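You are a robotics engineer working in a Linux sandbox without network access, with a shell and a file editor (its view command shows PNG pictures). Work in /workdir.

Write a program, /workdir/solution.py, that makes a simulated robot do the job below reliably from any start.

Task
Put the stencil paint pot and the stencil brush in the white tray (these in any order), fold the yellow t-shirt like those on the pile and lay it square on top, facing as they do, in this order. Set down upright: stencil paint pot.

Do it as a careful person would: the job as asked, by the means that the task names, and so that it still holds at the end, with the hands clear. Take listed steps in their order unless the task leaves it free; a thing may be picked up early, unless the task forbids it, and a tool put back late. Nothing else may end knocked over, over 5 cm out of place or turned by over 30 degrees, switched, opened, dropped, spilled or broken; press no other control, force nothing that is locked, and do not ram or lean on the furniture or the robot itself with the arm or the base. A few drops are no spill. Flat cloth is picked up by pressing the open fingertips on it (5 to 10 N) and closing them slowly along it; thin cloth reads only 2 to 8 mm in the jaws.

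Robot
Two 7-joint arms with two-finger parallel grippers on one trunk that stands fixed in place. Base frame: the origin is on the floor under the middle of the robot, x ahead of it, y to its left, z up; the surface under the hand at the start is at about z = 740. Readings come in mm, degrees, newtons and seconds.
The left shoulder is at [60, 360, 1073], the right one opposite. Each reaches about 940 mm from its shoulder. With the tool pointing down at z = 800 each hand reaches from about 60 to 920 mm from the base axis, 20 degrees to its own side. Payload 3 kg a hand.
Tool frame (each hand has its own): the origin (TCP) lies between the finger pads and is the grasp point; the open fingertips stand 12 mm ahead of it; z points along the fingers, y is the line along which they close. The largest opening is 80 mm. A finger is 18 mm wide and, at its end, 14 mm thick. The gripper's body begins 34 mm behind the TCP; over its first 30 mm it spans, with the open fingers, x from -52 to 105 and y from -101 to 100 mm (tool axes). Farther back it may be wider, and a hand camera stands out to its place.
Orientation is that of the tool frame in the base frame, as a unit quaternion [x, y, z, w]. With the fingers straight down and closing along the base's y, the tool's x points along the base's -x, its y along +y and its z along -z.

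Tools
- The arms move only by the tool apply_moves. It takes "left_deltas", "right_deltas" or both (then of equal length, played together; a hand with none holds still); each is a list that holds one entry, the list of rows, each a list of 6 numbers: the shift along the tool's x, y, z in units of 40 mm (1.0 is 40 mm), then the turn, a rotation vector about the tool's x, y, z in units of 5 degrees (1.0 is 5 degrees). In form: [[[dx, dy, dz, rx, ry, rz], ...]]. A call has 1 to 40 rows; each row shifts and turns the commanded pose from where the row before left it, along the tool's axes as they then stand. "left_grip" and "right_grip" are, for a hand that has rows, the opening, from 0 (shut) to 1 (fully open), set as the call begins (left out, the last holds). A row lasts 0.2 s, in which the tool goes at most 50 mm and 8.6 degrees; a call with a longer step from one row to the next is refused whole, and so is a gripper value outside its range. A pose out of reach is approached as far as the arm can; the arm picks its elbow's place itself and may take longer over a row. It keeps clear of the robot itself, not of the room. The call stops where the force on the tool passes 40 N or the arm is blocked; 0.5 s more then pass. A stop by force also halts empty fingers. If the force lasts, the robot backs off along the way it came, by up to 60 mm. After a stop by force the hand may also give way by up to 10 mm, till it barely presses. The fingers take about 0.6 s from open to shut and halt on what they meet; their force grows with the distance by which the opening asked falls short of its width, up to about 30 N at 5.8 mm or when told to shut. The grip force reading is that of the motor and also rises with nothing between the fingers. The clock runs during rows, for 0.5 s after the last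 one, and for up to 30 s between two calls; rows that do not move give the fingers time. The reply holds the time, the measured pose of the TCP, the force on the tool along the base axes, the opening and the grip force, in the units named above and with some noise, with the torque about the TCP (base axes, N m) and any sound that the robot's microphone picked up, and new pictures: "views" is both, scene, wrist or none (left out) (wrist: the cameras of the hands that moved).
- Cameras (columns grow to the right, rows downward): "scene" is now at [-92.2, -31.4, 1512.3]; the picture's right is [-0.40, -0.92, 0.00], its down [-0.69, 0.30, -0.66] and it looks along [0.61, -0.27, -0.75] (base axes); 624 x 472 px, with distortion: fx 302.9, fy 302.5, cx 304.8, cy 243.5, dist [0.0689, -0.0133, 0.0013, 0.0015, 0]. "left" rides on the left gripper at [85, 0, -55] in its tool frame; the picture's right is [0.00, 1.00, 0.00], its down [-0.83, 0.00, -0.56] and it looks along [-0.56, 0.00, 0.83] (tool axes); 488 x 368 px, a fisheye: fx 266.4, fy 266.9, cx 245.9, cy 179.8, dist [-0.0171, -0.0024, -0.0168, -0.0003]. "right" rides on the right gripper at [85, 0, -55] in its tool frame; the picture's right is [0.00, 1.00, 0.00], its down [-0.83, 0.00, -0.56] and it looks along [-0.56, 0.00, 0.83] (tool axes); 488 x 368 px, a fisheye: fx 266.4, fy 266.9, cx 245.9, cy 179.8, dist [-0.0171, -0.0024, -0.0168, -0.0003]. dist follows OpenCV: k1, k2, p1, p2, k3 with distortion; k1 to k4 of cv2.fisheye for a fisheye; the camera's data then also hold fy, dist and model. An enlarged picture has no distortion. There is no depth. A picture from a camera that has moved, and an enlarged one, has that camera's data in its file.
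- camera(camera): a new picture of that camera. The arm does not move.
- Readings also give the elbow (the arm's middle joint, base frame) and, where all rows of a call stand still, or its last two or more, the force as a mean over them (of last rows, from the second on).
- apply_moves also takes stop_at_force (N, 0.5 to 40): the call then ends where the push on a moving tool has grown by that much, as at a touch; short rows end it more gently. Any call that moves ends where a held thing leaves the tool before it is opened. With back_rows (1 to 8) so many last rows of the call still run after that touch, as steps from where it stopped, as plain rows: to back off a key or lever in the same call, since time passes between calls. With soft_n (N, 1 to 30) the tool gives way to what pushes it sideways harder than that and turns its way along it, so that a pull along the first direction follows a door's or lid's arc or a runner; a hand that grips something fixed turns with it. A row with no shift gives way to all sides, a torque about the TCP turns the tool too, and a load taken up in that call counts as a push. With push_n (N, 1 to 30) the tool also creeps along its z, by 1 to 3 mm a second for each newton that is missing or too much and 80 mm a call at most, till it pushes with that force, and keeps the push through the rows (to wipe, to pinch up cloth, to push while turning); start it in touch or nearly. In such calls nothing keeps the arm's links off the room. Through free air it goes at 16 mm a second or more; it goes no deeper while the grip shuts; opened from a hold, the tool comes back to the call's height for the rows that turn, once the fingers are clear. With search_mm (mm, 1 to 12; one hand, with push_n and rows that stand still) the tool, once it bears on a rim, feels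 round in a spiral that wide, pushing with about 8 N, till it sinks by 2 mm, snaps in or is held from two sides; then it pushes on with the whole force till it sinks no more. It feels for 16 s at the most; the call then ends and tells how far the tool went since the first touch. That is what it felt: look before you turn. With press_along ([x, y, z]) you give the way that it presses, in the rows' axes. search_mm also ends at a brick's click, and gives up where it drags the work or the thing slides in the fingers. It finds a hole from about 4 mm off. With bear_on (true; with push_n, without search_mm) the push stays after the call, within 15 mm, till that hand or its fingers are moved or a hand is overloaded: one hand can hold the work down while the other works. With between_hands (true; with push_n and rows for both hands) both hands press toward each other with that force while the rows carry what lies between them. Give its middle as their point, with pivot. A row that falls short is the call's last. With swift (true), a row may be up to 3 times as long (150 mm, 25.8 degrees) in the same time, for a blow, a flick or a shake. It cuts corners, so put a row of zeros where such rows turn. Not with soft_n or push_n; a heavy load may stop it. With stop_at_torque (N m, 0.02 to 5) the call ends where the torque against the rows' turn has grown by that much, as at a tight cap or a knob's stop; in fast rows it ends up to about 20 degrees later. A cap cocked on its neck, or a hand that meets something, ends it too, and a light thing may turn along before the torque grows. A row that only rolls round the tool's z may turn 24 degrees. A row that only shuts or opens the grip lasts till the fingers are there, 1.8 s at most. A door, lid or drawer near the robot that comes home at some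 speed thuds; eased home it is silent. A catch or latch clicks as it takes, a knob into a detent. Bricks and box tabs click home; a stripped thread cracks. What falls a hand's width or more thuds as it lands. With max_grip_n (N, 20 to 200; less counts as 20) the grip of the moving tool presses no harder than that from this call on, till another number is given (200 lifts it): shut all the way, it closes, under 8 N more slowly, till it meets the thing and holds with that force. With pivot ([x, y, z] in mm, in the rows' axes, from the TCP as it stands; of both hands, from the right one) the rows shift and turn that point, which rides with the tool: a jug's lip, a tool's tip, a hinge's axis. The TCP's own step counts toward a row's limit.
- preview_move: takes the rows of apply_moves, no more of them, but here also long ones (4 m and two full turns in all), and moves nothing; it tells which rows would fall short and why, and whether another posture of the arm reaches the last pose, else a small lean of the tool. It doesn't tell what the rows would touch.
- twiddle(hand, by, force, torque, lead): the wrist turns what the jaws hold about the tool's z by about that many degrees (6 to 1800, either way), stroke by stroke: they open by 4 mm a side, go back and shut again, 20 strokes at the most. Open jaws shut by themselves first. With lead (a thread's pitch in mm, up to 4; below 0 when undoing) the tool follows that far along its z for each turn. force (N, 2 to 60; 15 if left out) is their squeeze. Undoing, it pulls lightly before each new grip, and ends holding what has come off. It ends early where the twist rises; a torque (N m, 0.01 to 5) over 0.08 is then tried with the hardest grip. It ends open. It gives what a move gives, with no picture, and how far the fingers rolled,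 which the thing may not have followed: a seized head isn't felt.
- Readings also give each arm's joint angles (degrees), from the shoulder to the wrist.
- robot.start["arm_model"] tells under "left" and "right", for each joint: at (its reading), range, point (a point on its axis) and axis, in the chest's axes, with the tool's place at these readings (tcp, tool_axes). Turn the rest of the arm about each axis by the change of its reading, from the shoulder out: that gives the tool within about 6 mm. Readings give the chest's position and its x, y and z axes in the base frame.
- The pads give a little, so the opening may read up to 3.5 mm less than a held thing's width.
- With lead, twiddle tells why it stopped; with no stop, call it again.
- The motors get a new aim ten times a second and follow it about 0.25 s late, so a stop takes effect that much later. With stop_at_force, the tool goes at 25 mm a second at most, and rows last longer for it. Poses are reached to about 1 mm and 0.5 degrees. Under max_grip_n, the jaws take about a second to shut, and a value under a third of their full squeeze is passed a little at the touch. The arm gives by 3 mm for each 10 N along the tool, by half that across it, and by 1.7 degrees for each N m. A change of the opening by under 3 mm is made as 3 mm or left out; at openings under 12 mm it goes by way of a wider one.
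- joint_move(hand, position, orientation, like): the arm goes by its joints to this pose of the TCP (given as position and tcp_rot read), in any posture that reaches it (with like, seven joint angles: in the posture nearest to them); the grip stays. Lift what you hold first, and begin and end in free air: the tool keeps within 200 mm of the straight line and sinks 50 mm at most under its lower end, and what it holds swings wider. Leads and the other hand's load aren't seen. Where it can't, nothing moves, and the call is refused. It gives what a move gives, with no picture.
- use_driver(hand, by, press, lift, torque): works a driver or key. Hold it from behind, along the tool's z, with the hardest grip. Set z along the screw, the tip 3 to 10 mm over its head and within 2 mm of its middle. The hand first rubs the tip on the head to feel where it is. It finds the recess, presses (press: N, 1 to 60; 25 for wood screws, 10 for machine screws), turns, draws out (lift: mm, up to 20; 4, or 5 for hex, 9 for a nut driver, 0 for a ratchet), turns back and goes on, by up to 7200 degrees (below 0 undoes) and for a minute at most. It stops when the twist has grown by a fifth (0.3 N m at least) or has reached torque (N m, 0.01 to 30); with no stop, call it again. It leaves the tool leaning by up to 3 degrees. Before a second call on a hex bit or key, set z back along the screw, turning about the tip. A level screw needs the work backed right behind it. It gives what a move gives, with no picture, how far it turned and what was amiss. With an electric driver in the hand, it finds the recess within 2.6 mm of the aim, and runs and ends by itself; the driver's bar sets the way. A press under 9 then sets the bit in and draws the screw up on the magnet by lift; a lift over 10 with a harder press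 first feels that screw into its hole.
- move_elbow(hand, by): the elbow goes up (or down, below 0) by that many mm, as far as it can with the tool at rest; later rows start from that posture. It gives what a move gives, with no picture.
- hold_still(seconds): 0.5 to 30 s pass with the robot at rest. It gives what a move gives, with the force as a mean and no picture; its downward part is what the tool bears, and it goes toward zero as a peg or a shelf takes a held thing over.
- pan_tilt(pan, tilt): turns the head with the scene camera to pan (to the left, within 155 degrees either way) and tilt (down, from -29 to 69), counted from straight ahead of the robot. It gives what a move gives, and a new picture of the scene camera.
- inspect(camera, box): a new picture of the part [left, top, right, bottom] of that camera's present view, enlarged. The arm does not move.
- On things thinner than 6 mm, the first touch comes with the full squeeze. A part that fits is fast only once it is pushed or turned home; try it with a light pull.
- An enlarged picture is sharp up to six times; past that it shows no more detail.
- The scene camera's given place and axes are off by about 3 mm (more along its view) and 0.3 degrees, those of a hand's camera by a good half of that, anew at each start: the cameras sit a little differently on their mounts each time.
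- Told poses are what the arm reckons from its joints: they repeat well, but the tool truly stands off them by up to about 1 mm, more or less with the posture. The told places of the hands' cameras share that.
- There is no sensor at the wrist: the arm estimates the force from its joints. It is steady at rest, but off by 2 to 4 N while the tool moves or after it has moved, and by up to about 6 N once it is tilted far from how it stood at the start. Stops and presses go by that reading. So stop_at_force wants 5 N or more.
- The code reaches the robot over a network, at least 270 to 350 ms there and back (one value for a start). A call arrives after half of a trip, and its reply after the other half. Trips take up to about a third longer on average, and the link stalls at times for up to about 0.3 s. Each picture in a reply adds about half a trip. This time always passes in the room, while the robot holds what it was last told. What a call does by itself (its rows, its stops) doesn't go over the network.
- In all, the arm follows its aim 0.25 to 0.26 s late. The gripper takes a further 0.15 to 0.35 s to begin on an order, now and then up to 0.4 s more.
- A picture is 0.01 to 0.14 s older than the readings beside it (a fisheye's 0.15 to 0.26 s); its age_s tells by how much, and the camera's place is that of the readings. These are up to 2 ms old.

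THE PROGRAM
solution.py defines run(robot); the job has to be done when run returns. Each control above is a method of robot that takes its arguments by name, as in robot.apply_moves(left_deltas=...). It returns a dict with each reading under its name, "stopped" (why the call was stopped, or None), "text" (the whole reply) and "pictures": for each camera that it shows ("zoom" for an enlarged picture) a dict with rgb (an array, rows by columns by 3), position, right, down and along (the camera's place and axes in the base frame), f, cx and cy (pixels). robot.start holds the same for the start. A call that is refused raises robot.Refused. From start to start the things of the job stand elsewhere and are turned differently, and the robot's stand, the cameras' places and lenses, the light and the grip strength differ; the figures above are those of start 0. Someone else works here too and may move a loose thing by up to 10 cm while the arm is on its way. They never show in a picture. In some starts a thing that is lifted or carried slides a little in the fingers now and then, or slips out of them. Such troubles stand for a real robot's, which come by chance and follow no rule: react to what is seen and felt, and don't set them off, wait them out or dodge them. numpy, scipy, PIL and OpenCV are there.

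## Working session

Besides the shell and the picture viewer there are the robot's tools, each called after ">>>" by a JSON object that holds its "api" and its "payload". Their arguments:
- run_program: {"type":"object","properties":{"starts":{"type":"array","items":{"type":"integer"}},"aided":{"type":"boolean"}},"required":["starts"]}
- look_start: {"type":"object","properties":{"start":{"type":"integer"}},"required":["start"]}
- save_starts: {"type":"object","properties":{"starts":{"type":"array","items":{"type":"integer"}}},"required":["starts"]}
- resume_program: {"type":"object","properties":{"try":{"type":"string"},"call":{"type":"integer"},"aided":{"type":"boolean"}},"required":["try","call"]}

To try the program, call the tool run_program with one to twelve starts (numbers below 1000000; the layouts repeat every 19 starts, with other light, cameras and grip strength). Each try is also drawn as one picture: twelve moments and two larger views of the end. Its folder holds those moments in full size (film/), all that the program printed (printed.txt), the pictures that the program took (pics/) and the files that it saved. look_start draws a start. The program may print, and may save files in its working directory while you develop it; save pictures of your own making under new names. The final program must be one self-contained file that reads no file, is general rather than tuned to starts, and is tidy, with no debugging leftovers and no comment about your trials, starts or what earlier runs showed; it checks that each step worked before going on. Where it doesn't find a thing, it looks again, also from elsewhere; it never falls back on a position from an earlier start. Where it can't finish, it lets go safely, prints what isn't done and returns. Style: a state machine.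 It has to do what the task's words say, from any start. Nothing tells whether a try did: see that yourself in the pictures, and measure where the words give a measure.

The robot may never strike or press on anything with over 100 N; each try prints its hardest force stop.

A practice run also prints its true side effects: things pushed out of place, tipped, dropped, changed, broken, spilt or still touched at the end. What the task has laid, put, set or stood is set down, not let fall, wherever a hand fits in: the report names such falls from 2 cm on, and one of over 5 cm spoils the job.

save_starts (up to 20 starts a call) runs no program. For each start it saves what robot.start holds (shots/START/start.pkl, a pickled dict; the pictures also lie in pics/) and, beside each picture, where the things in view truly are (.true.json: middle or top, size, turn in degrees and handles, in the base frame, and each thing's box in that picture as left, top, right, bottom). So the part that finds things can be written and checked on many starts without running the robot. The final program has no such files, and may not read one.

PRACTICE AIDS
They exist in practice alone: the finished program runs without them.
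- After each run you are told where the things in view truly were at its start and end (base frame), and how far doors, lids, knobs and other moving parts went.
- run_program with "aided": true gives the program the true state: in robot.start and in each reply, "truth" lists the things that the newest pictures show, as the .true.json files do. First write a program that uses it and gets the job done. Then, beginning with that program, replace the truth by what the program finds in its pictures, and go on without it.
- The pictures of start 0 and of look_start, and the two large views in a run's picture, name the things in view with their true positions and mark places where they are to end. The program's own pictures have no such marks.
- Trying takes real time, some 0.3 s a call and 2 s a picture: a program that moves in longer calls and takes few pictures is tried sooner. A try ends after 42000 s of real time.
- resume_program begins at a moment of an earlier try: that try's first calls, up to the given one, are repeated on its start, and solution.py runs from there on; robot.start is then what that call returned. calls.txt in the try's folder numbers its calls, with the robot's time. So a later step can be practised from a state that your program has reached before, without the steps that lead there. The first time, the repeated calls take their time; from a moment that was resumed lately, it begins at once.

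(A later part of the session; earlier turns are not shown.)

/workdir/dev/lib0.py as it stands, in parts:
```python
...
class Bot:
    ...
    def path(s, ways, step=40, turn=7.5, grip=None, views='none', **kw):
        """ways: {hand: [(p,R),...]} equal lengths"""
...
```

View /workdir/pics/m.png

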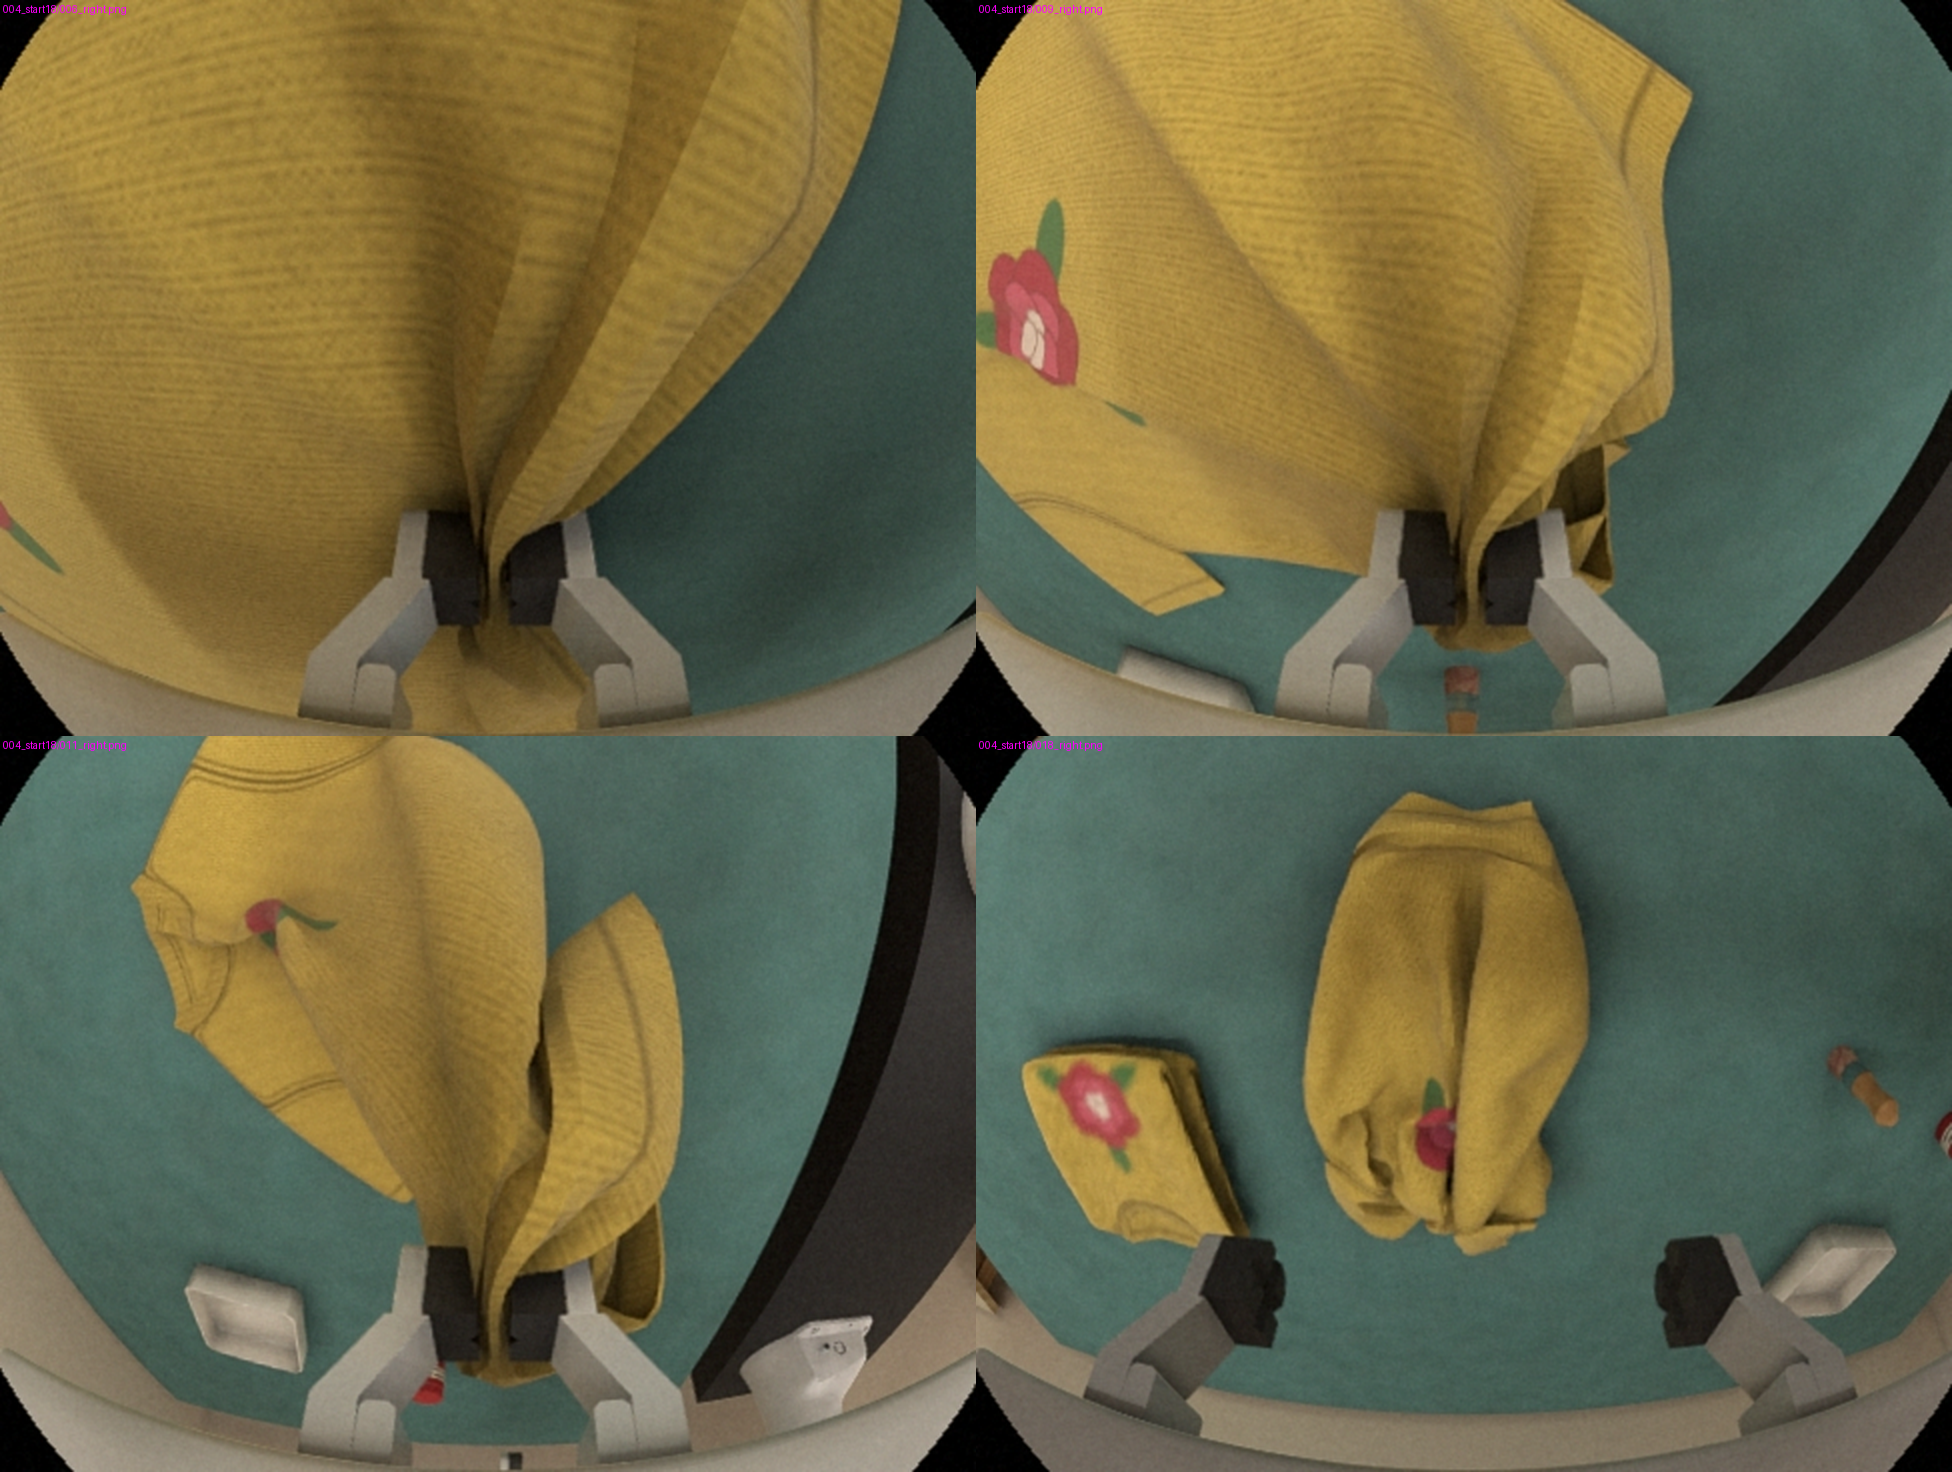

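```bash
cd /workdir; cat > dev/vis0.py <<'E'
import numpy as np, cv2, json, pickle
from PIL import Image
def load(path):
    d=json.load(open(path.replace('.png','.json'))); d['rgb']=np.array(Image.open(path).convert('RGB')); return d
def project(pic, P):
    P=np.asarray(P,float); d=P-np.asarray(pic['position'])
    x,y,z=(d@np.asarray(pic[k]) for k in('right','down','along'))
    k=pic.get('dist'); f=pic['f']; fy=pic.get('fy',f)
    if pic.get('model')=='fisheye':
        r=np.hypot(x,y)+1e-9; t=np.arctan2(r,z); t2=t*t
        s=t*(1+t2*(k[0]+t2*(k[1]+t2*(k[2]+t2*k[3]))))/r; u,v=x*s,y*s; ok=t<1.2
    else:
        ok=z>1; z=np.maximum(z,1); u,v=x/z,y/z; r2=u*u+v*v; ok&=r2<2.5
        if k is not None:
            s=1+r2*(k[0]+r2*(k[1]+r2*k[4]))
            u,v=u*s+2*k[2]*u*v+k[3]*(r2+2*u*u), v*s+k[2]*(r2+2*v*v)+2*k[3]*u*v
    return np.where(ok,pic['cx']+f*u,-99),np.where(ok,pic['cy']+fy*v,-99)
def ortho(pic,x0,x1,y0,y1,z=742,res=2.0):
    """rows: x from x1 down to x0 ; cols: y from y1 to y0"""
    X,Y=np.meshgrid(np.arange(x1,x0,-res),np.arange(y1,y0,-res),indexing='ij')
    u,v=project(pic,np.stack([X,Y,np.full_like(X,z,dtype=float)],-1))
    return cv2.remap(pic['rgb'],u.astype('f4'),v.astype('f4'),cv2.INTER_CUBIC)
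E
cat > dev/t1.py <<'E'
from vis0 import *
tiles=[]
for i in range(19):
    p=load(f'/workdir/shots/{i}/pics/000_scene.png')
    o=ortho(p,100,1200,-1000,600,res=4.0).copy()
    for sy in (360,-360): cv2.circle(o,(int((600-sy)/4),int((1200-60)/4)),int(790/4),(255,255,255),1)
    cv2.putText(o,str(i),(5,20),0,0.7,(255,0,255),2); tiles.append(o)
    q=ortho(p,100,1200,-1000,600,z=782,res=2.0); hsv=cv2.cvtColor(q,cv2.COLOR_RGB2HSV)
    m=((hsv[...,1]>135)&(hsv[...,0]>15)&(hsv[...,0]<38)&(hsv[...,2]>90)).astype('u1')
    m=cv2.morphologyEx(m,cv2.MORPH_OPEN,np.ones((9,9)))
    cs,_=cv2.findContours(m,cv2.RETR_EXTERNAL,cv2.CHAIN_APPROX_NONE)
    for c in cs:
        if 6000<cv2.contourArea(c)<16000:
            (u,v),(a,b),an=cv2.minAreaRect(c); x,y=1200-2*v,600-2*u
            if a>b: an+=90
            print(i,'pile',round(x),round(y),round(2*a),round(2*b),'yaw',round((-an+90)%180-90),'r',round(np.hypot(x-60,y+360)), 'bearing',round(np.degrees(np.arctan2(y+360,x-60))))
tiles.append(tiles[0]*0)
Image.fromarray(np.vstack([np.hstack(tiles[r*4:r*4+4]) for r in range(5)])).save('/workdir/pics/m.png')
E
cd dev; python3 t1.py
```

```text
0 pile 553 -778 186 207 yaw -21 r 647 bearing -40
2 pile 590 -649 190 196 yaw -10 r 604 bearing -29
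3 pile 746 -718 187 214 yaw -6 r 774 bearing -28
4 pile 665 -704 206 205 yaw 28 r 696 bearing -30
5 pile 610 -518 184 201 yaw -9 r 573 bearing -16
8 pile 591 -659 194 202 yaw -2 r 609 bearing -29
10 pile 553 -635 200 201 yaw -57 r 565 bearing -29
11 pile 593 -619 205 197 yaw 14 r 592 bearing -26
12 pile 683 -653 203 197 yaw 13 r 688 bearing -25
14 pile 520 -622 200 199 yaw 28 r 529 bearing -30
15 pile 657 -669 214 195 yaw 13 r 672 bearing -27
17 pile 660 -638 215 196 yaw 13 r 661 bearing -25
18 pile 571 -506 198 184 yaw 0 r 531 bearing -16
```

View /workdir/pics/m.png

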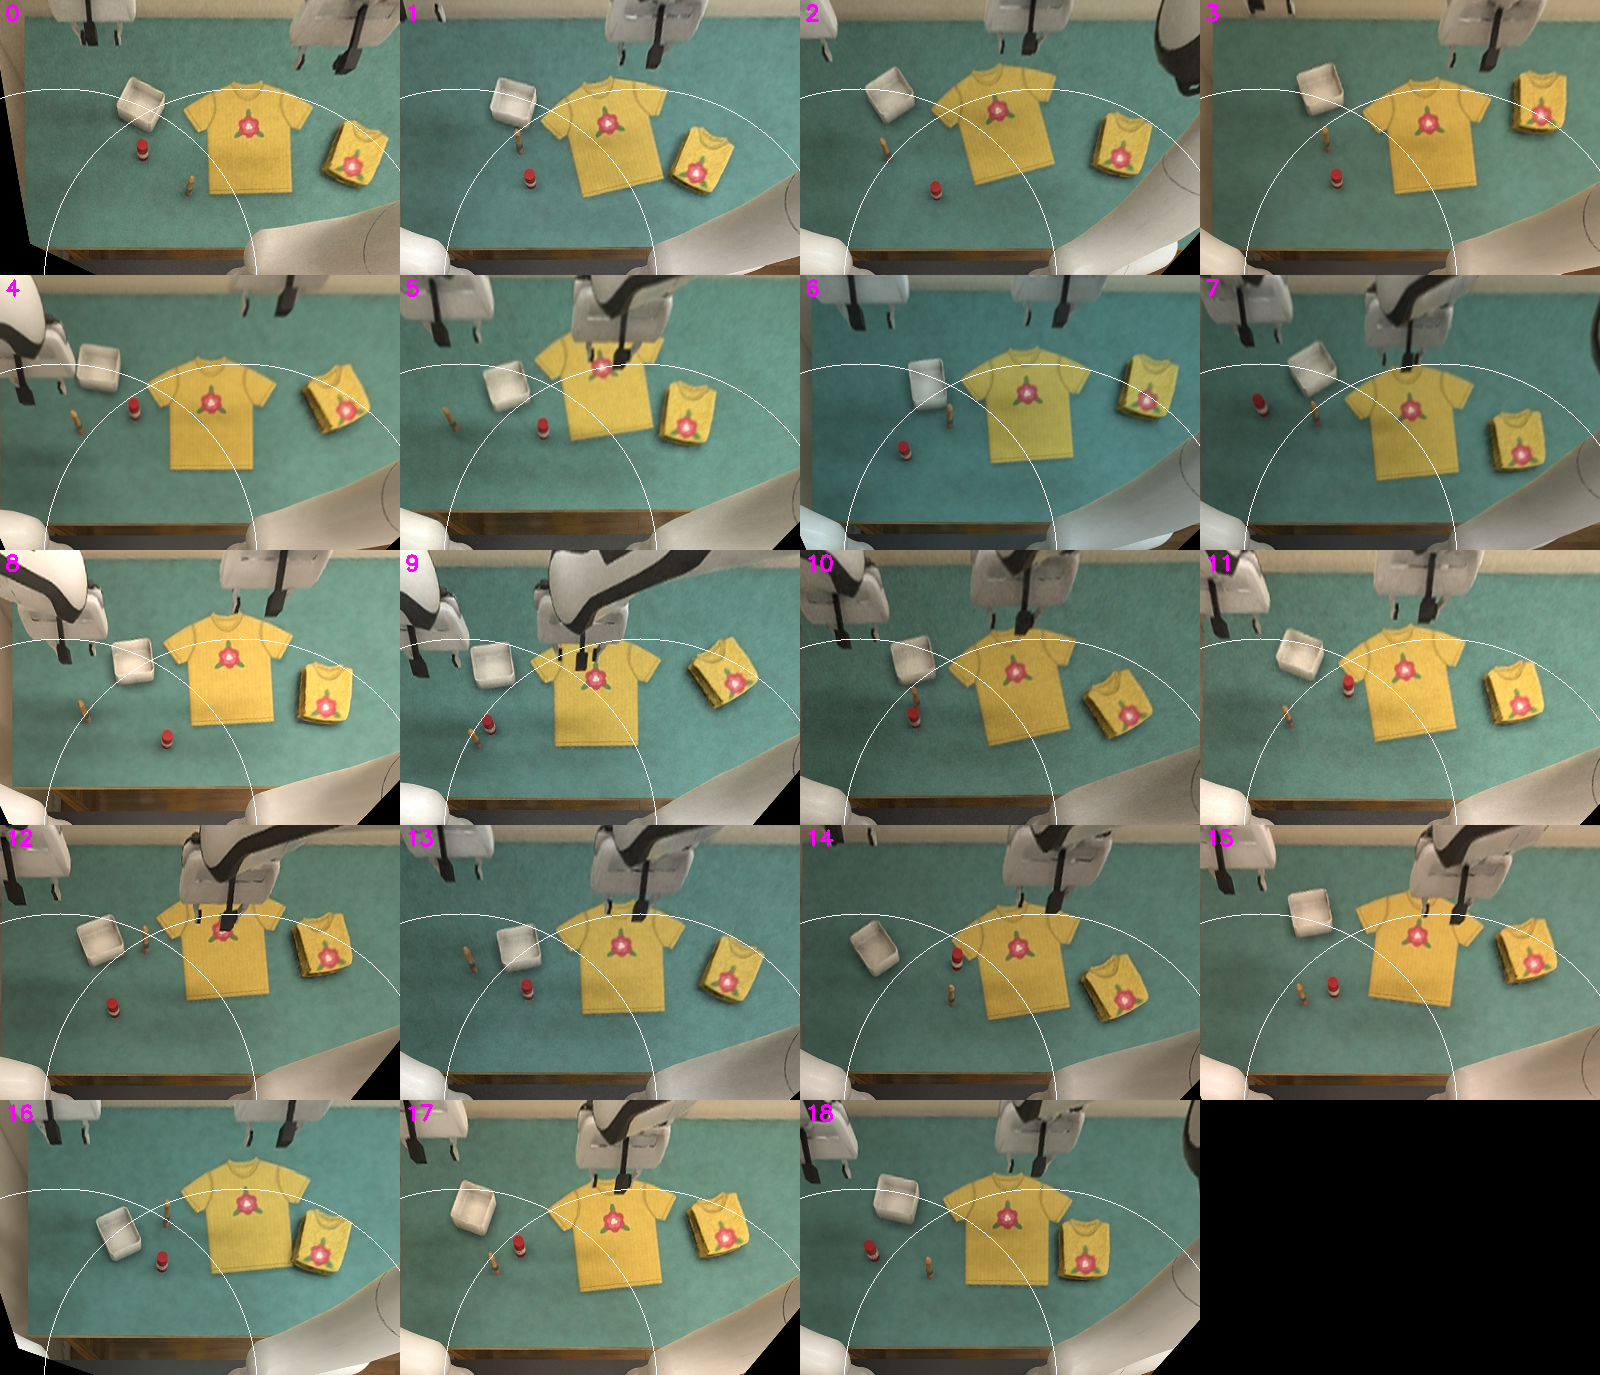

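```bash
cd /workdir/dev; cat > t2.py <<'E'
from vis0 import *
p=load('/workdir/shots/0/pics/000_right.png')
o=ortho(p,380,920,-900,-100,res=0.75).copy()
t=[t for t in json.load(open('/workdir/shots/0/pics/000_right.true.json'))['things'] if t['name']=='yellow t-shirt'][0]
c=np.array(t['own_corners'])[:,:2]; h=(c[0]+c[1])/2; n=np.array(t['neck'][:2]); U=(n-h)/np.linalg.norm(n-h); Vv=np.array([-U[1],U[0]])
hsv=cv2.cvtColor(o,cv2.COLOR_RGB2HSV); m=((hsv[...,0]<42)&(hsv[...,1]>110)).astype('u1')
cs,_=cv2.findContours(m,cv2.RETR_EXTERNAL,cv2.CHAIN_APPROX_NONE); c0=max(cs,key=cv2.contourArea)
a=cv2.approxPolyDP(c0,3,True)[:,0]
for u,v in a:
    q=np.array([920-0.75*v,-100-0.75*u])-h; print(round(q@U),round(q@Vv)); cv2.circle(o,(int(u),int(v)),3,(255,0,0),-1)
Image.fromarray(o).save('/workdir/pics/m.png')
E
python3 t2.py
```

```text
343 -257
400 -160
435 -72
448 -56
438 -38
433 0
436 25
448 52
433 73
399 160
348 250
342 256
334 256
251 204
251 196
261 172
257 165
3 165
0 162
0 -166
257 -168
260 -176
250 -201
253 -210
331 -259
```

View /workdir/pics/m.png

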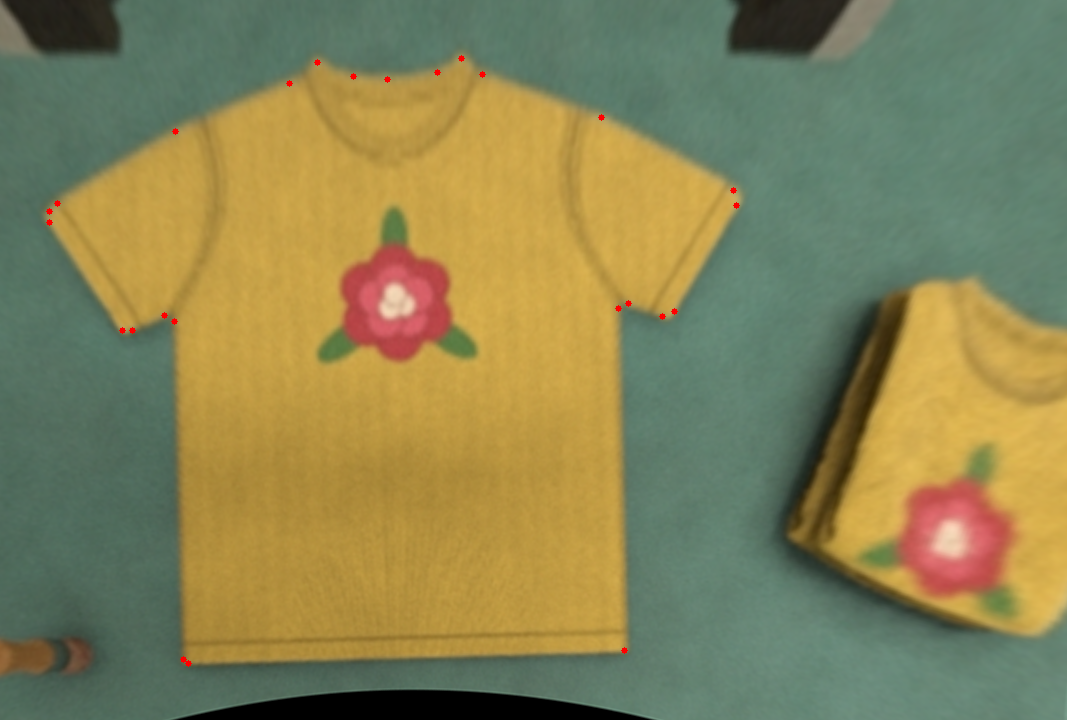

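```bash
cd /workdir/dev; cat > lib1.py <<'E'
import numpy as np, cv2, time
from scipy.spatial.transform import Rotation as Rot
from PIL import Image

DOWN = np.diag([-1.0, 1.0, -1.0])
TABLE = 740.0
SHOULDER = {'left': np.array([60., 360.]), 'right': np.array([60., -360.])}
def V(*a): return np.array(a, float)
def dirv(d): return V(np.cos(np.radians(d)), np.sin(np.radians(d)))
def ang(v): return float(np.degrees(np.arctan2(v[1], v[0])))
def wrap(a): return (a + 180) % 360 - 180
def P(xy, z, yaw, lean=(0, 0)): return V(xy[0], xy[1], z, yaw, lean[0], lean[1])
def rot(q):
    return Rot.from_rotvec(np.radians([q[5], -q[4], 0])).as_matrix() @ Rot.from_euler('z', q[3], degrees=True).as_matrix() @ DOWN
T0 = time.time()
class Bot:
    def __init__(s, robot):
        s.r = robot; s.last = robot.start
        s.state = dict(robot.start); s.off = {'left': np.zeros(3), 'right': np.zeros(3)}
    def upd(s, rep):
        s.last = rep; s.state.update(rep)
        if rep.get('stopped') and 'as much as was asked' not in rep['stopped']: print('   STOPPED', rep['stopped'])
        for l in rep['text'].split('\n'):
            if any(w in l for w in ('reach', 'short', 'sound', 'heard', 'slip', 'left the')): print('   NOTE', l)
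        return rep
    def pose(s, h):
        p = np.array(s.state[h+'_position'], float); R = Rot.from_quat(s.state[h+'_tcp_rot']).as_matrix()
        z = R[:, 2]; n = np.hypot(z[0], z[1]); lean = z[:2]/max(n, 1e-9)*np.degrees(np.arctan2(n, -z[2]))
        Y = Rot.from_rotvec(np.radians([lean[1], -lean[0], 0])).as_matrix().T @ R @ DOWN
        mid = ang(p[:2]-SHOULDER[h]) + (45 if h == 'right' else -45)
        return np.r_[p, mid + wrap(ang(Y[:, 0])-mid), lean]
    def path(s, ways, step=40, turn=7.5, grip=None, views='none', **kw):
        cur = {h: s.pose(h) for h in ways}
        for h in ways: cur[h][:3] += s.off[h]; s.off[h] = np.zeros(3)
        seq = {h: [cur[h]] for h in ways}
        for k in range(len(next(iter(ways.values())))):
            n = 1
            for h in ways:
                d = ways[h][k]-seq[h][-1]
                n = max(n, int(np.ceil(np.linalg.norm(d[:3])/step)), int(np.ceil(np.linalg.norm(d[3:])/turn)))
            for h in ways:
                a = seq[h][-1]
                seq[h] += [a+(ways[h][k]-a)*i/n for i in range(1, n+1)]
        rows = {h: [[float(v) for v in np.r_[rot(a).T@(b[:3]-a[:3])/40, np.degrees(Rot.from_matrix(rot(a).T@rot(b)).as_rotvec())/5]] for a, b in zip(q, q[1:])] for h, q in seq.items()}
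        N = len(next(iter(rows.values())))
        for a in range(0, N, 40):
            args = dict(kw)
            for h in ways:
                args[h+'_deltas'] = [rows[h][a:a+40]]
                if grip is not None: args[h+'_grip'] = (grip[h] if isinstance(grip, dict) else grip)/80
            rep = s.upd(s.r.apply_moves(views=views if a+40 >= N else 'none', **args))
            if rep['stopped']: break
        for h in ways:
            e = np.linalg.norm(s.pose(h)[:3]-seq[h][-1][:3])
            if e > 4 and not rep['stopped']: print('   short', h, s.pose(h).round(), 'wanted', seq[h][-1].round())
        return rep
    def go(s, left=None, right=None, **kw):
        return s.path({h: q if isinstance(q, list) else [q] for h, q in (('left', left), ('right', right)) if q is not None}, **kw)
    def still(s, hands, n=3, grip=None, **kw):
        args = dict(kw)
        for h in hands:
            args[h+'_deltas'] = [[[0.0]*6]*n]
            if grip is not None: args[h+'_grip'] = grip/80
        rep = s.upd(s.r.apply_moves(**args))
        if 'push_n' in kw:
            for h in hands: s.off[h] = rot(s.pose(h))[:, 2]*0.3*kw['push_n']
        return rep
    def show(s, tag, hands=('left','right')):
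        print(tag, 't', s.state['t'], 'wall %.0f' % (time.time()-T0), *[f"| {h[0]} {s.state[h+'_position']} F{s.state[h+'_contact_force']} gap {s.state[h+'_finger_gap']}" for h in hands], flush=True)
    def cam(s, c): return s.upd(s.r.camera(camera=c))['pictures'][c]
    def zoom(s, c, box): return s.upd(s.r.inspect(camera=c, box=[int(b) for b in box]))['pictures']['zoom']
def truth(rep, name):
    for t in rep.get('truth', []):
        if t['name'] == name: return t
def sh(rep):
    t=truth(rep,'yellow t-shirt')
    if t: print('   shirt',{k:v for k,v in t.items() if k in('centre','own_corners','neck','top_z','lies_open')})
    return t
class Frame:
    def __init__(s, o, a): s.o = np.array(o, float); s.a = a; s.U = dirv(a); s.V = dirv(a+90)
    def __call__(s, u, v): return s.o + u*s.U + v*s.V
def shirt_frame(t):
    c = np.array(t['own_corners'])[:, :2]; h = (c[0]+c[1])/2
    return Frame(h, ang(np.array(t['neck'][:2])-h))
def up(q, dz): return q + V(0, 0, dz, 0, 0, 0)
def tidy(b):
    T = {n: truth(b.r.start, n) for n in ('stencil brush', 'stencil paint pot', 'white tray')}
    if T['white tray'] is None: T['white tray'] = {'centre': [826, 205, 0], 'yaw': -90}
    c = V(*T['white tray']['centre'][:2]); ax = dirv(T['white tray']['yaw'])
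    if ax[1] < 0: ax = -ax
    for n, z, spot in (('stencil brush', 808, c+40*ax), ('stencil paint pot', 782, c-36*ax)):
        p = V(*T[n]['centre'][:2]); yaw = ang(ax)
        yaw = yaw if n != 'stencil brush' else 0
        b.go(left=[P(p, 900, yaw), P(p, z, yaw)], grip=60)
        b.still(['left'], 1, grip=0); b.show('grip '+n, ['left'])
        b.go(left=[P(p, z+100, yaw), P(spot, z+100, yaw), P(spot, z+5, yaw)])
        b.still(['left'], 1, grip=55)
        b.go(left=P(spot, 930, yaw))
def pinch(b, hands, push=7):
    b.still(hands, 3, push_n=push); b.show('pressed', hands)
    b.still(hands, 4, grip=0, push_n=push); b.show('pinched', hands)
E
cat > e2.py <<'E'
def run(robot):
    b = Bot(robot)
    F = shirt_frame(sh(robot.start))
    var = {458: 0, 559: 1, 426: 2, 425: 2, 560: 1}[int(round(F.o[0]))]
    opening = (45, 32, 60)[var]
    if var == 2: 
        b.upd(robot.pan_tilt(pan=0, tilt=50)); b.go(left=P((500,350),1050,0),views='both'); robot.start['truth']=b.last['truth']
    tidy(b); b.show('tidied')
    G = Frame((300, -260), F.a)
    if var == 0:
        q = P(F(25, 0), 756, F.a)
        b.go(right=[up(q, 100), q], left=[P((350,200),950,0)]*2)
        b.still(['right'], 3, push_n=6); b.show('pressed')
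        b.go(right=P(G(25, 0), b.pose('right')[2]-2, G.a), step=20, push_n=6); b.show('slid')
    else:
        l, r = P(F(25, 120), 756, F.a-90), P(F(25, -120), 756, F.a+90)
        b.go(left=[up(l, 100), l], right=[up(r, 100), r], grip=25)
        b.still(['left', 'right'], 3, push_n=6); b.show('pressed')
        b.go(left=P(G(25, 120), b.pose('left')[2]-2, G.a-90), right=P(G(25, -120), b.pose('right')[2]-2, G.a+90), step=20, push_n=6); b.show('slid')
        b.go(left=up(b.pose('left'), 60), right=up(b.pose('right'), 60))
    b.go(left=[up(b.pose('left'), 40), P((300,100),950,-30)], right=[up(b.pose('right'), 40), P((480,-300),1050,0)], views='both', grip=opening); b.show('look')
    F = shirt_frame(sh(b.last))
    l, r = P(F(18, 95), 756, F.a), P(F(403, 95), 756, F.a+180)
    b.go(left=[up(l, 100), l], right=[up(r, 100), r]); b.show('down')
    pinch(b, ['left', 'right'])
    D = 385
    def both(G, z, lean=0):
        return dict(left=P(G(-D/2, 0), z, G.a, lean*G.V), right=P(G(D/2, 0), z, G.a+180, lean*G.V))
    def seq(*ws): return {h: [w[h] for w in ws] for h in ws[0]}
    H = Frame(F(18+D/2, 95), F.a)
    b.path(seq(both(H, 770), both(Frame(H(0, -60), F.a-10), 900)), step=25, views='both'); sh(b.last); b.show('lifting')
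    E = Frame((340, -130), -75)
    b.path(seq(both(Frame(H(0, -60), F.a-25), 1120), both(Frame(E(0, 330), E.a), 1120)), step=30, views='both'); sh(b.last); b.show('hanging')
    b.path(seq(both(Frame(E(0, 320), E.a), 1085), both(Frame(E(0, 230), E.a), 1000), both(Frame(E(0, 140), E.a), 905), both(Frame(E(0, 50), E.a), 810), both(E, 765, 12)), step=22, views='both'); sh(b.last); b.show('laid')
    b.still(['left', 'right'], 1, grip=25)
    b.path(seq(both(Frame(E(0, -15), E.a), 800, 12), both(Frame(E(0, 60), E.a), 1000)), views='both'); sh(b.last); b.show('free')
    b.zoom('scene', (150, 150, 450, 377))
E
cat lib1.py e2.py > ../solution.py
```

```text
(no output)
```

>>> {"api": "run_program", "payload": {"starts": [18,5,4], "aided": true}}

```text
start 18: the program ran to its end; ended at 65 s after 23 calls; force stops 0; side effects: none; picture: runs/005_start18/film.png
truly, at the start (base frame, mm): stencil paint pot middle [571.0, 301.0, 766.0], turned -41.0 degrees; white tray inside top [774.0, 205.0, 744.0], turned -103.0 degrees; stencil brush middle [494.0, 78.0, 782.0], turned 169.0 degrees; yellow t-shirt middle [689.0, -230.0, 742.0], its own corners (two of the hem, then the upper outer ends) [[460.0, -61.0, 742.0], [456.0, -394.0, 742.0], [801.0, -483.0, 743.0], [807.0, 21.0, 743.0]], the middle of its top edge [892.0, -232.0, 742.0], 100% lying open; white tray middle [774.0, 205.0, 760.0], turned -103.0 degrees; folded yellow t-shirt middle [583.0, -522.0, 771.0], turned -91.0 degrees; folded yellow t-shirt middle [593.0, -520.0, 750.0], turned -93.0 degrees
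truly, at the end (base frame, mm): stencil paint pot middle [766.0, 169.0, 770.0], turned -41.0 degrees; white tray inside top [774.0, 205.0, 744.0], turned -103.0 degrees; stencil brush middle [783.0, 243.0, 786.0], turned 169.0 degrees; yellow t-shirt middle [442.0, -124.0, 745.0], its own corners (two of the hem, then the upper outer ends) [[330.0, 86.0, 756.0], [504.0, 129.0, 742.0], [661.0, -177.0, 742.0], [511.0, -228.0, 749.0]], the middle of its top edge [466.0, -323.0, 742.0], 75% lying open; folded yellow t-shirt middle [583.0, -522.0, 771.0], turned -91.0 degrees; folded yellow t-shirt middle [593.0, -520.0, 750.0], turned -93.0 degrees
    0.]
look t 32.5 wall 233 | l [344.0, 186.8, 984.2] F[0.6, 0.9, 0.6] gap 44.7 | r [331.2, -260.8, 802.6] F[0.7, 0.7, -2.2] gap 44.7
   shirt {'centre': [535.0, -249.0, 743.0], 'top_z': 772.0, 'own_corners': [[300.0, -93.0, 742.0], [309.0, -425.0, 742.0], [686.0, -415.0, 755.0], [646.0, -3.0, 743.0]], 'lies_open': 0.98, 'neck': [736.0, -253.0, 742.0]}
down t 39.3 wall 251 | l [321.6, -164.2, 757.3] F[-0.7, 1.6, 0.4] gap 44.7 | r [706.5, -159.7, 757.6] F[1.0, 1.1, -1.8] gap 44.7
pressed t 40.7 wall 288 | l [321.7, -164.3, 754.8] F[-1.8, 1.7, 7.0] gap 44.7 | r [706.9, -159.9, 754.5] F[0.3, -0.7, 7.0] gap 44.5
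pinched t 44.1 wall 379 | l [322.2, -164.1, 754.8] F[0.9, 0.7, 6.1] gap 4.2 | r [706.9, -159.5, 754.5] F[1.6, 0.4, 7.0] gap 3.6
   shirt {'centre': [531.0, -266.0, 803.0], 'top_z': 902.0, 'own_corners': [[305.0, -190.0, 853.0], [292.0, -350.0, 742.0], [662.0, -414.0, 755.0], [647.0, -243.0, 750.0]], 'lies_open': 0.5, 'neck': [732.0, -270.0, 814.0]}
lifting t 46.5 wall 444 | l [324.7, -190.0, 899.1] F[2.4, -0.1, 0.1] gap 3.9 | r [704.1, -251.2, 897.5] F[0.0, -0.4, -1.3] gap 3.6
   shirt {'centre': [662.0, -66.0, 998.0], 'top_z': 1124.0, 'own_corners': [[613.0, 162.0, 1065.0], [601.0, 153.0, 867.0], [681.0, -178.0, 783.0], [719.0, -173.0, 972.0]], 'lies_open': 0.12, 'neck': [713.0, -259.0, 1034.0]}
hanging t 52.4 wall 588 | l [610.0, 140.3, 1118.7] F[0.2, -0.2, 0.3] gap 3.9 | r [708.5, -230.3, 1120.3] F[-0.2, 0.5, -1.0] gap 3.6
   shirt {'centre': [442.0, -124.0, 746.0], 'top_z': 769.0, 'own_corners': [[324.0, 85.0, 756.0], [504.0, 129.0, 742.0], [661.0, -177.0, 742.0], [511.0, -229.0, 749.0]], 'lies_open': 0.73, 'neck': [466.0, -323.0, 742.0]}
laid t 58.8 wall 734 | l [288.2, 55.2, 766.2] F[1.2, 1.3, 1.5] gap 3.9 | r [389.0, -315.3, 764.9] F[1.2, 0.6, -1.2] gap 3.6
   NOTE right hand out of reach, approached as far as the arm can: row 5 (row 5: joint 5, 6 at its end (1 is at the shoulder); short by 30.0 mm and 2.0 degrees)
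   short left [323.  66. 934. -75.   4.   1.] wanted [ 348.   71. 1000.  -75.    0.    0.]
   short right [ 413. -311.  906.  105.    5.    2.] wanted [ 448. -300. 1000.  105.    0.    0.]
   shirt {'centre': [442.0, -124.0, 745.0], 'top_z': 767.0, 'own_corners': [[330.0, 86.0, 756.0], [504.0, 129.0, 742.0], [661.0, -177.0, 742.0], [511.0, -228.0, 749.0]], 'lies_open': 0.75, 'neck': [466.0, -323.0, 742.0]}
free t 64.1 wall 832 | l [323.4, 65.9, 933.5] F[1.3, -0.1, -0.1] gap 25.0 | r [413.4, -310.6, 906.0] F[-0.2, 0.7, -0.6] gap 24.7

start 5: the program ran to its end; ended at 62 s after 24 calls; force stops 0; side effects: none; picture: runs/005_start5/film.png
truly, at the start (base frame, mm): stencil paint pot middle [559.0, 22.0, 766.0], turned 111.0 degrees; white tray inside top [725.0, 159.0, 744.0], turned -73.0 degrees; stencil brush middle [583.0, 368.0, 782.0], turned -22.0 degrees; yellow t-shirt middle [788.0, -217.0, 742.0], its own corners (two of the hem, then the upper outer ends) [[534.0, -88.0, 742.0], [585.0, -417.0, 742.0], [940.0, -448.0, 743.0], [862.0, 50.0, 743.0]], the middle of its top edge [989.0, -186.0, 742.0], 100% lying open; white tray middle [725.0, 159.0, 760.0], turned -73.0 degrees
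truly, at the end (base frame, mm): stencil paint pot middle [559.0, 22.0, 766.0], turned 111.0 degrees; white tray inside top [725.0, 159.0, 744.0], turned -73.0 degrees; stencil brush middle [712.0, 197.0, 786.0], turned -22.0 degrees; yellow t-shirt middle [788.0, -217.0, 742.0], its own corners (two of the hem, then the upper outer ends) [[534.0, -88.0, 742.0], [585.0, -417.0, 742.0], [940.0, -448.0, 743.0], [862.0, 50.0, 743.0]], the middle of its top edge [989.0, -186.0, 742.0], 100% lying open; folded yellow t-shirt middle [624.0, -537.0, 771.0], turned -100.0 degrees; folded yellow t-shirt middle [634.0, -539.0, 750.0], turned -103.0 degrees
 -0.3] gap 32.1
pinched t 43.6 wall 111 | l [513.1, -106.1, 846.4] F[1.1, -0.7, -1.6] gap 0.0 | r [837.2, -143.8, 885.6] F[0.4, 0.3, 1.3] gap 0.0
   NOTE left hand out of reach, approached as far as the arm can: row 1 (row 1: the arm would meet the other arm; short by 6.0 mm and 0.0 degrees)
   NOTE right hand out of reach, approached as far as the arm can: row 1 (row 1: the arm is stretched; short by 21.0 mm and 5.0 degrees)
   short left [ 518. -111.  840.    2.   -0.    0.] wanted [ 570. -182.  900.   -1.    0.    0.]
   short right [ 838. -143.  884.  147.    0.    0.] wanted [ 955. -190.  900.  179.    0.    0.]
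   shirt {'centre': [788.0, -217.0, 742.0], 'top_z': 749.0, 'own_corners': [[534.0, -88.0, 742.0], [585.0, -417.0, 742.0], [940.0, -448.0, 743.0], [862.0, 50.0, 743.0]], 'lies_open': 1.0, 'neck': [989.0, -186.0, 742.0]}
lifting t 44.7 wall 116 | l [517.5, -110.9, 839.7] F[0.7, -1.4, -1.5] gap 0.0 | r [837.8, -142.7, 883.8] F[0.7, 1.0, 0.4] gap 0.0
   NOTE left hand out of reach, approached as far as the arm can: row 1 (row 1: the arm would meet the other arm; short by 20.0 mm and 1.0 degrees)
   NOTE right hand out of reach, approached as far as the arm can: row 1 (row 1: the arm is stretched; short by 19.0 mm and 1.0 degrees)
   short left [ 519. -111.  848.    1.   -0.    0.] wanted [ 609.  141. 1120.  -75.    0.    0.]
   short right [ 839. -148.  891.  147.    0.   -0.] wanted [ 709. -231. 1120.  105.    0.    0.]
   shirt {'centre': [788.0, -217.0, 742.0], 'top_z': 749.0, 'own_corners': [[534.0, -88.0, 742.0], [585.0, -417.0, 742.0], [940.0, -448.0, 743.0], [862.0, 50.0, 743.0]], 'lies_open': 1.0, 'neck': [989.0, -186.0, 742.0]}
hanging t 46.2 wall 123 | l [519.2, -110.9, 848.1] F[-0.5, -0.3, -2.6] gap 0.0 | r [839.3, -147.7, 890.7] F[2.3, 0.6, 1.2] gap 0.0
   shirt {'centre': [788.0, -217.0, 742.0], 'top_z': 749.0, 'own_corners': [[534.0, -88.0, 742.0], [585.0, -417.0, 742.0], [940.0, -448.0, 743.0], [862.0, 50.0, 743.0]], 'lies_open': 1.0, 'neck': [989.0, -186.0, 742.0]}
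laid t 55.3 wall 142 | l [289.6, 55.2, 764.7] F[1.9, -1.7, -2.4] gap 0.0 | r [390.3, -316.1, 765.9] F[2.3, 1.5, 1.2] gap 0.0
   shirt {'centre': [788.0, -217.0, 742.0], 'top_z': 749.0, 'own_corners': [[534.0, -88.0, 742.0], [585.0, -417.0, 742.0], [940.0, -448.0, 743.0], [862.0, 50.0, 743.0]], 'lies_open': 1.0, 'neck': [989.0, -186.0, 742.0]}
free t 60.8 wall 155 | l [346.4, 72.8, 1000.5] F[0.3, 0.3, -4.2] gap 25.0 | r [447.5, -301.3, 1001.0] F[1.0, 2.0, -0.7] gap 25.0

start 4: the program ran to its end; ended at 59 s after 27 calls; force stops 0; side effects: none; picture: runs/005_start4/film.png
truly, at the start (base frame, mm): stencil paint pot middle [642.0, 60.0, 766.0], turned -145.0 degrees; white tray inside top [805.0, 196.0, 744.0], turned -98.0 degrees; stencil brush middle [578.0, 274.0, 782.0], turned -46.0 degrees; yellow t-shirt middle [657.0, -246.0, 742.0], its own corners (two of the hem, then the upper outer ends) [[425.0, -80.0, 742.0], [426.0, -413.0, 742.0], [772.0, -498.0, 743.0], [771.0, 7.0, 743.0]], the middle of its top edge [860.0, -245.0, 742.0], 100% lying open
truly, at the end (base frame, mm): stencil paint pot middle [830.0, 166.0, 770.0], turned -143.0 degrees; white tray inside top [814.0, 194.0, 744.0], turned -96.0 degrees; stencil brush middle [831.0, 243.0, 786.0], turned -43.0 degrees; yellow t-shirt middle [536.0, -258.0, 742.0], its own corners (two of the hem, then the upper outer ends) [[302.0, -95.0, 742.0], [310.0, -417.0, 742.0], [653.0, -510.0, 743.0], [647.0, -6.0, 742.0]], the middle of its top edge [738.0, -256.0, 742.0], 100% lying open
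0.] wanted [ 706. -254.  900.  170.    0.    0.]
   shirt {'centre': [536.0, -258.0, 742.0], 'top_z': 754.0, 'own_corners': [[302.0, -95.0, 742.0], [310.0, -417.0, 742.0], [653.0, -510.0, 743.0], [647.0, -6.0, 742.0]], 'lies_open': 1.0, 'neck': [738.0, -256.0, 742.0]}
lifting t 48.6 wall 323 | l [319.9, -107.9, 834.7] F[0.4, 1.4, 0.0] gap 0.0 | r [445.8, -313.4, 860.8] F[0.3, -1.0, -0.4] gap 0.0
   NOTE right hand out of reach, approached as far as the arm can: row 1 (row 1: joint 5, 6 at its end (1 is at the shoulder); short by 27.0 mm and 4.0 degrees)
   short left [ 322. -111.  859.  -47.   -0.    0.] wanted [ 609.  141. 1120.  -75.    0.    0.]
   short right [ 448. -314.  862.   98.    3.    0.] wanted [ 709. -231. 1120.  105.    0.    0.]
   shirt {'centre': [536.0, -258.0, 742.0], 'top_z': 754.0, 'own_corners': [[302.0, -95.0, 742.0], [310.0, -417.0, 742.0], [653.0, -510.0, 743.0], [647.0, -6.0, 742.0]], 'lies_open': 1.0, 'neck': [738.0, -256.0, 742.0]}
hanging t 50.2 wall 328 | l [322.3, -110.7, 858.6] F[0.7, -1.2, 1.3] gap 0.0 | r [447.5, -313.9, 862.3] F[0.4, -0.9, -0.8] gap 0.0
   NOTE right hand out of reach, approached as far as the arm can: row 1 (row 1: joint 5, 6 at its end (1 is at the shoulder); short by 14.0 mm and 1.0 degrees)
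   short left [ 316. -116.  850.  -48.    4.    4.] wanted [290.  56. 765. -75.  12.   3.]
   short right [ 424. -317.  843.   98.    9.    1.] wanted [ 390. -316.  765.  105.   12.    3.]
   shirt {'centre': [536.0, -258.0, 742.0], 'top_z': 754.0, 'own_corners': [[302.0, -95.0, 742.0], [310.0, -417.0, 742.0], [653.0, -510.0, 743.0], [647.0, -6.0, 742.0]], 'lies_open': 1.0, 'neck': [738.0, -256.0, 742.0]}
laid t 53.0 wall 335 | l [315.6, -116.3, 850.1] F[0.0, 1.1, -0.3] gap 0.0 | r [423.8, -316.6, 842.8] F[0.6, 0.2, 0.0] gap 0.0
   NOTE right hand out of reach, approached as far as the arm can: row 9 (row 9: joint 5, 6 at its end (1 is at the shoulder); short by 28.0 mm and 2.0 degrees)
   short left [324.  65. 934. -75.   4.   1.] wanted [ 348.   71. 1000.  -75.    0.    0.]
   short right [ 414. -309.  906.  105.    6.    2.] wanted [ 448. -300. 1000.  105.    0.    0.]
   shirt {'centre': [536.0, -258.0, 742.0], 'top_z': 754.0, 'own_corners': [[302.0, -95.0, 742.0], [310.0, -417.0, 742.0], [653.0, -510.0, 743.0], [647.0, -6.0, 742.0]], 'lies_open': 1.0, 'neck': [738.0, -256.0, 742.0]}
free t 57.8 wall 345 | l [323.5, 65.2, 933.5] F[0.9, 1.3, -1.2] gap 24.9 | r [414.0, -309.4, 906.3] F[-0.9, -0.3, 1.0] gap 24.9
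```

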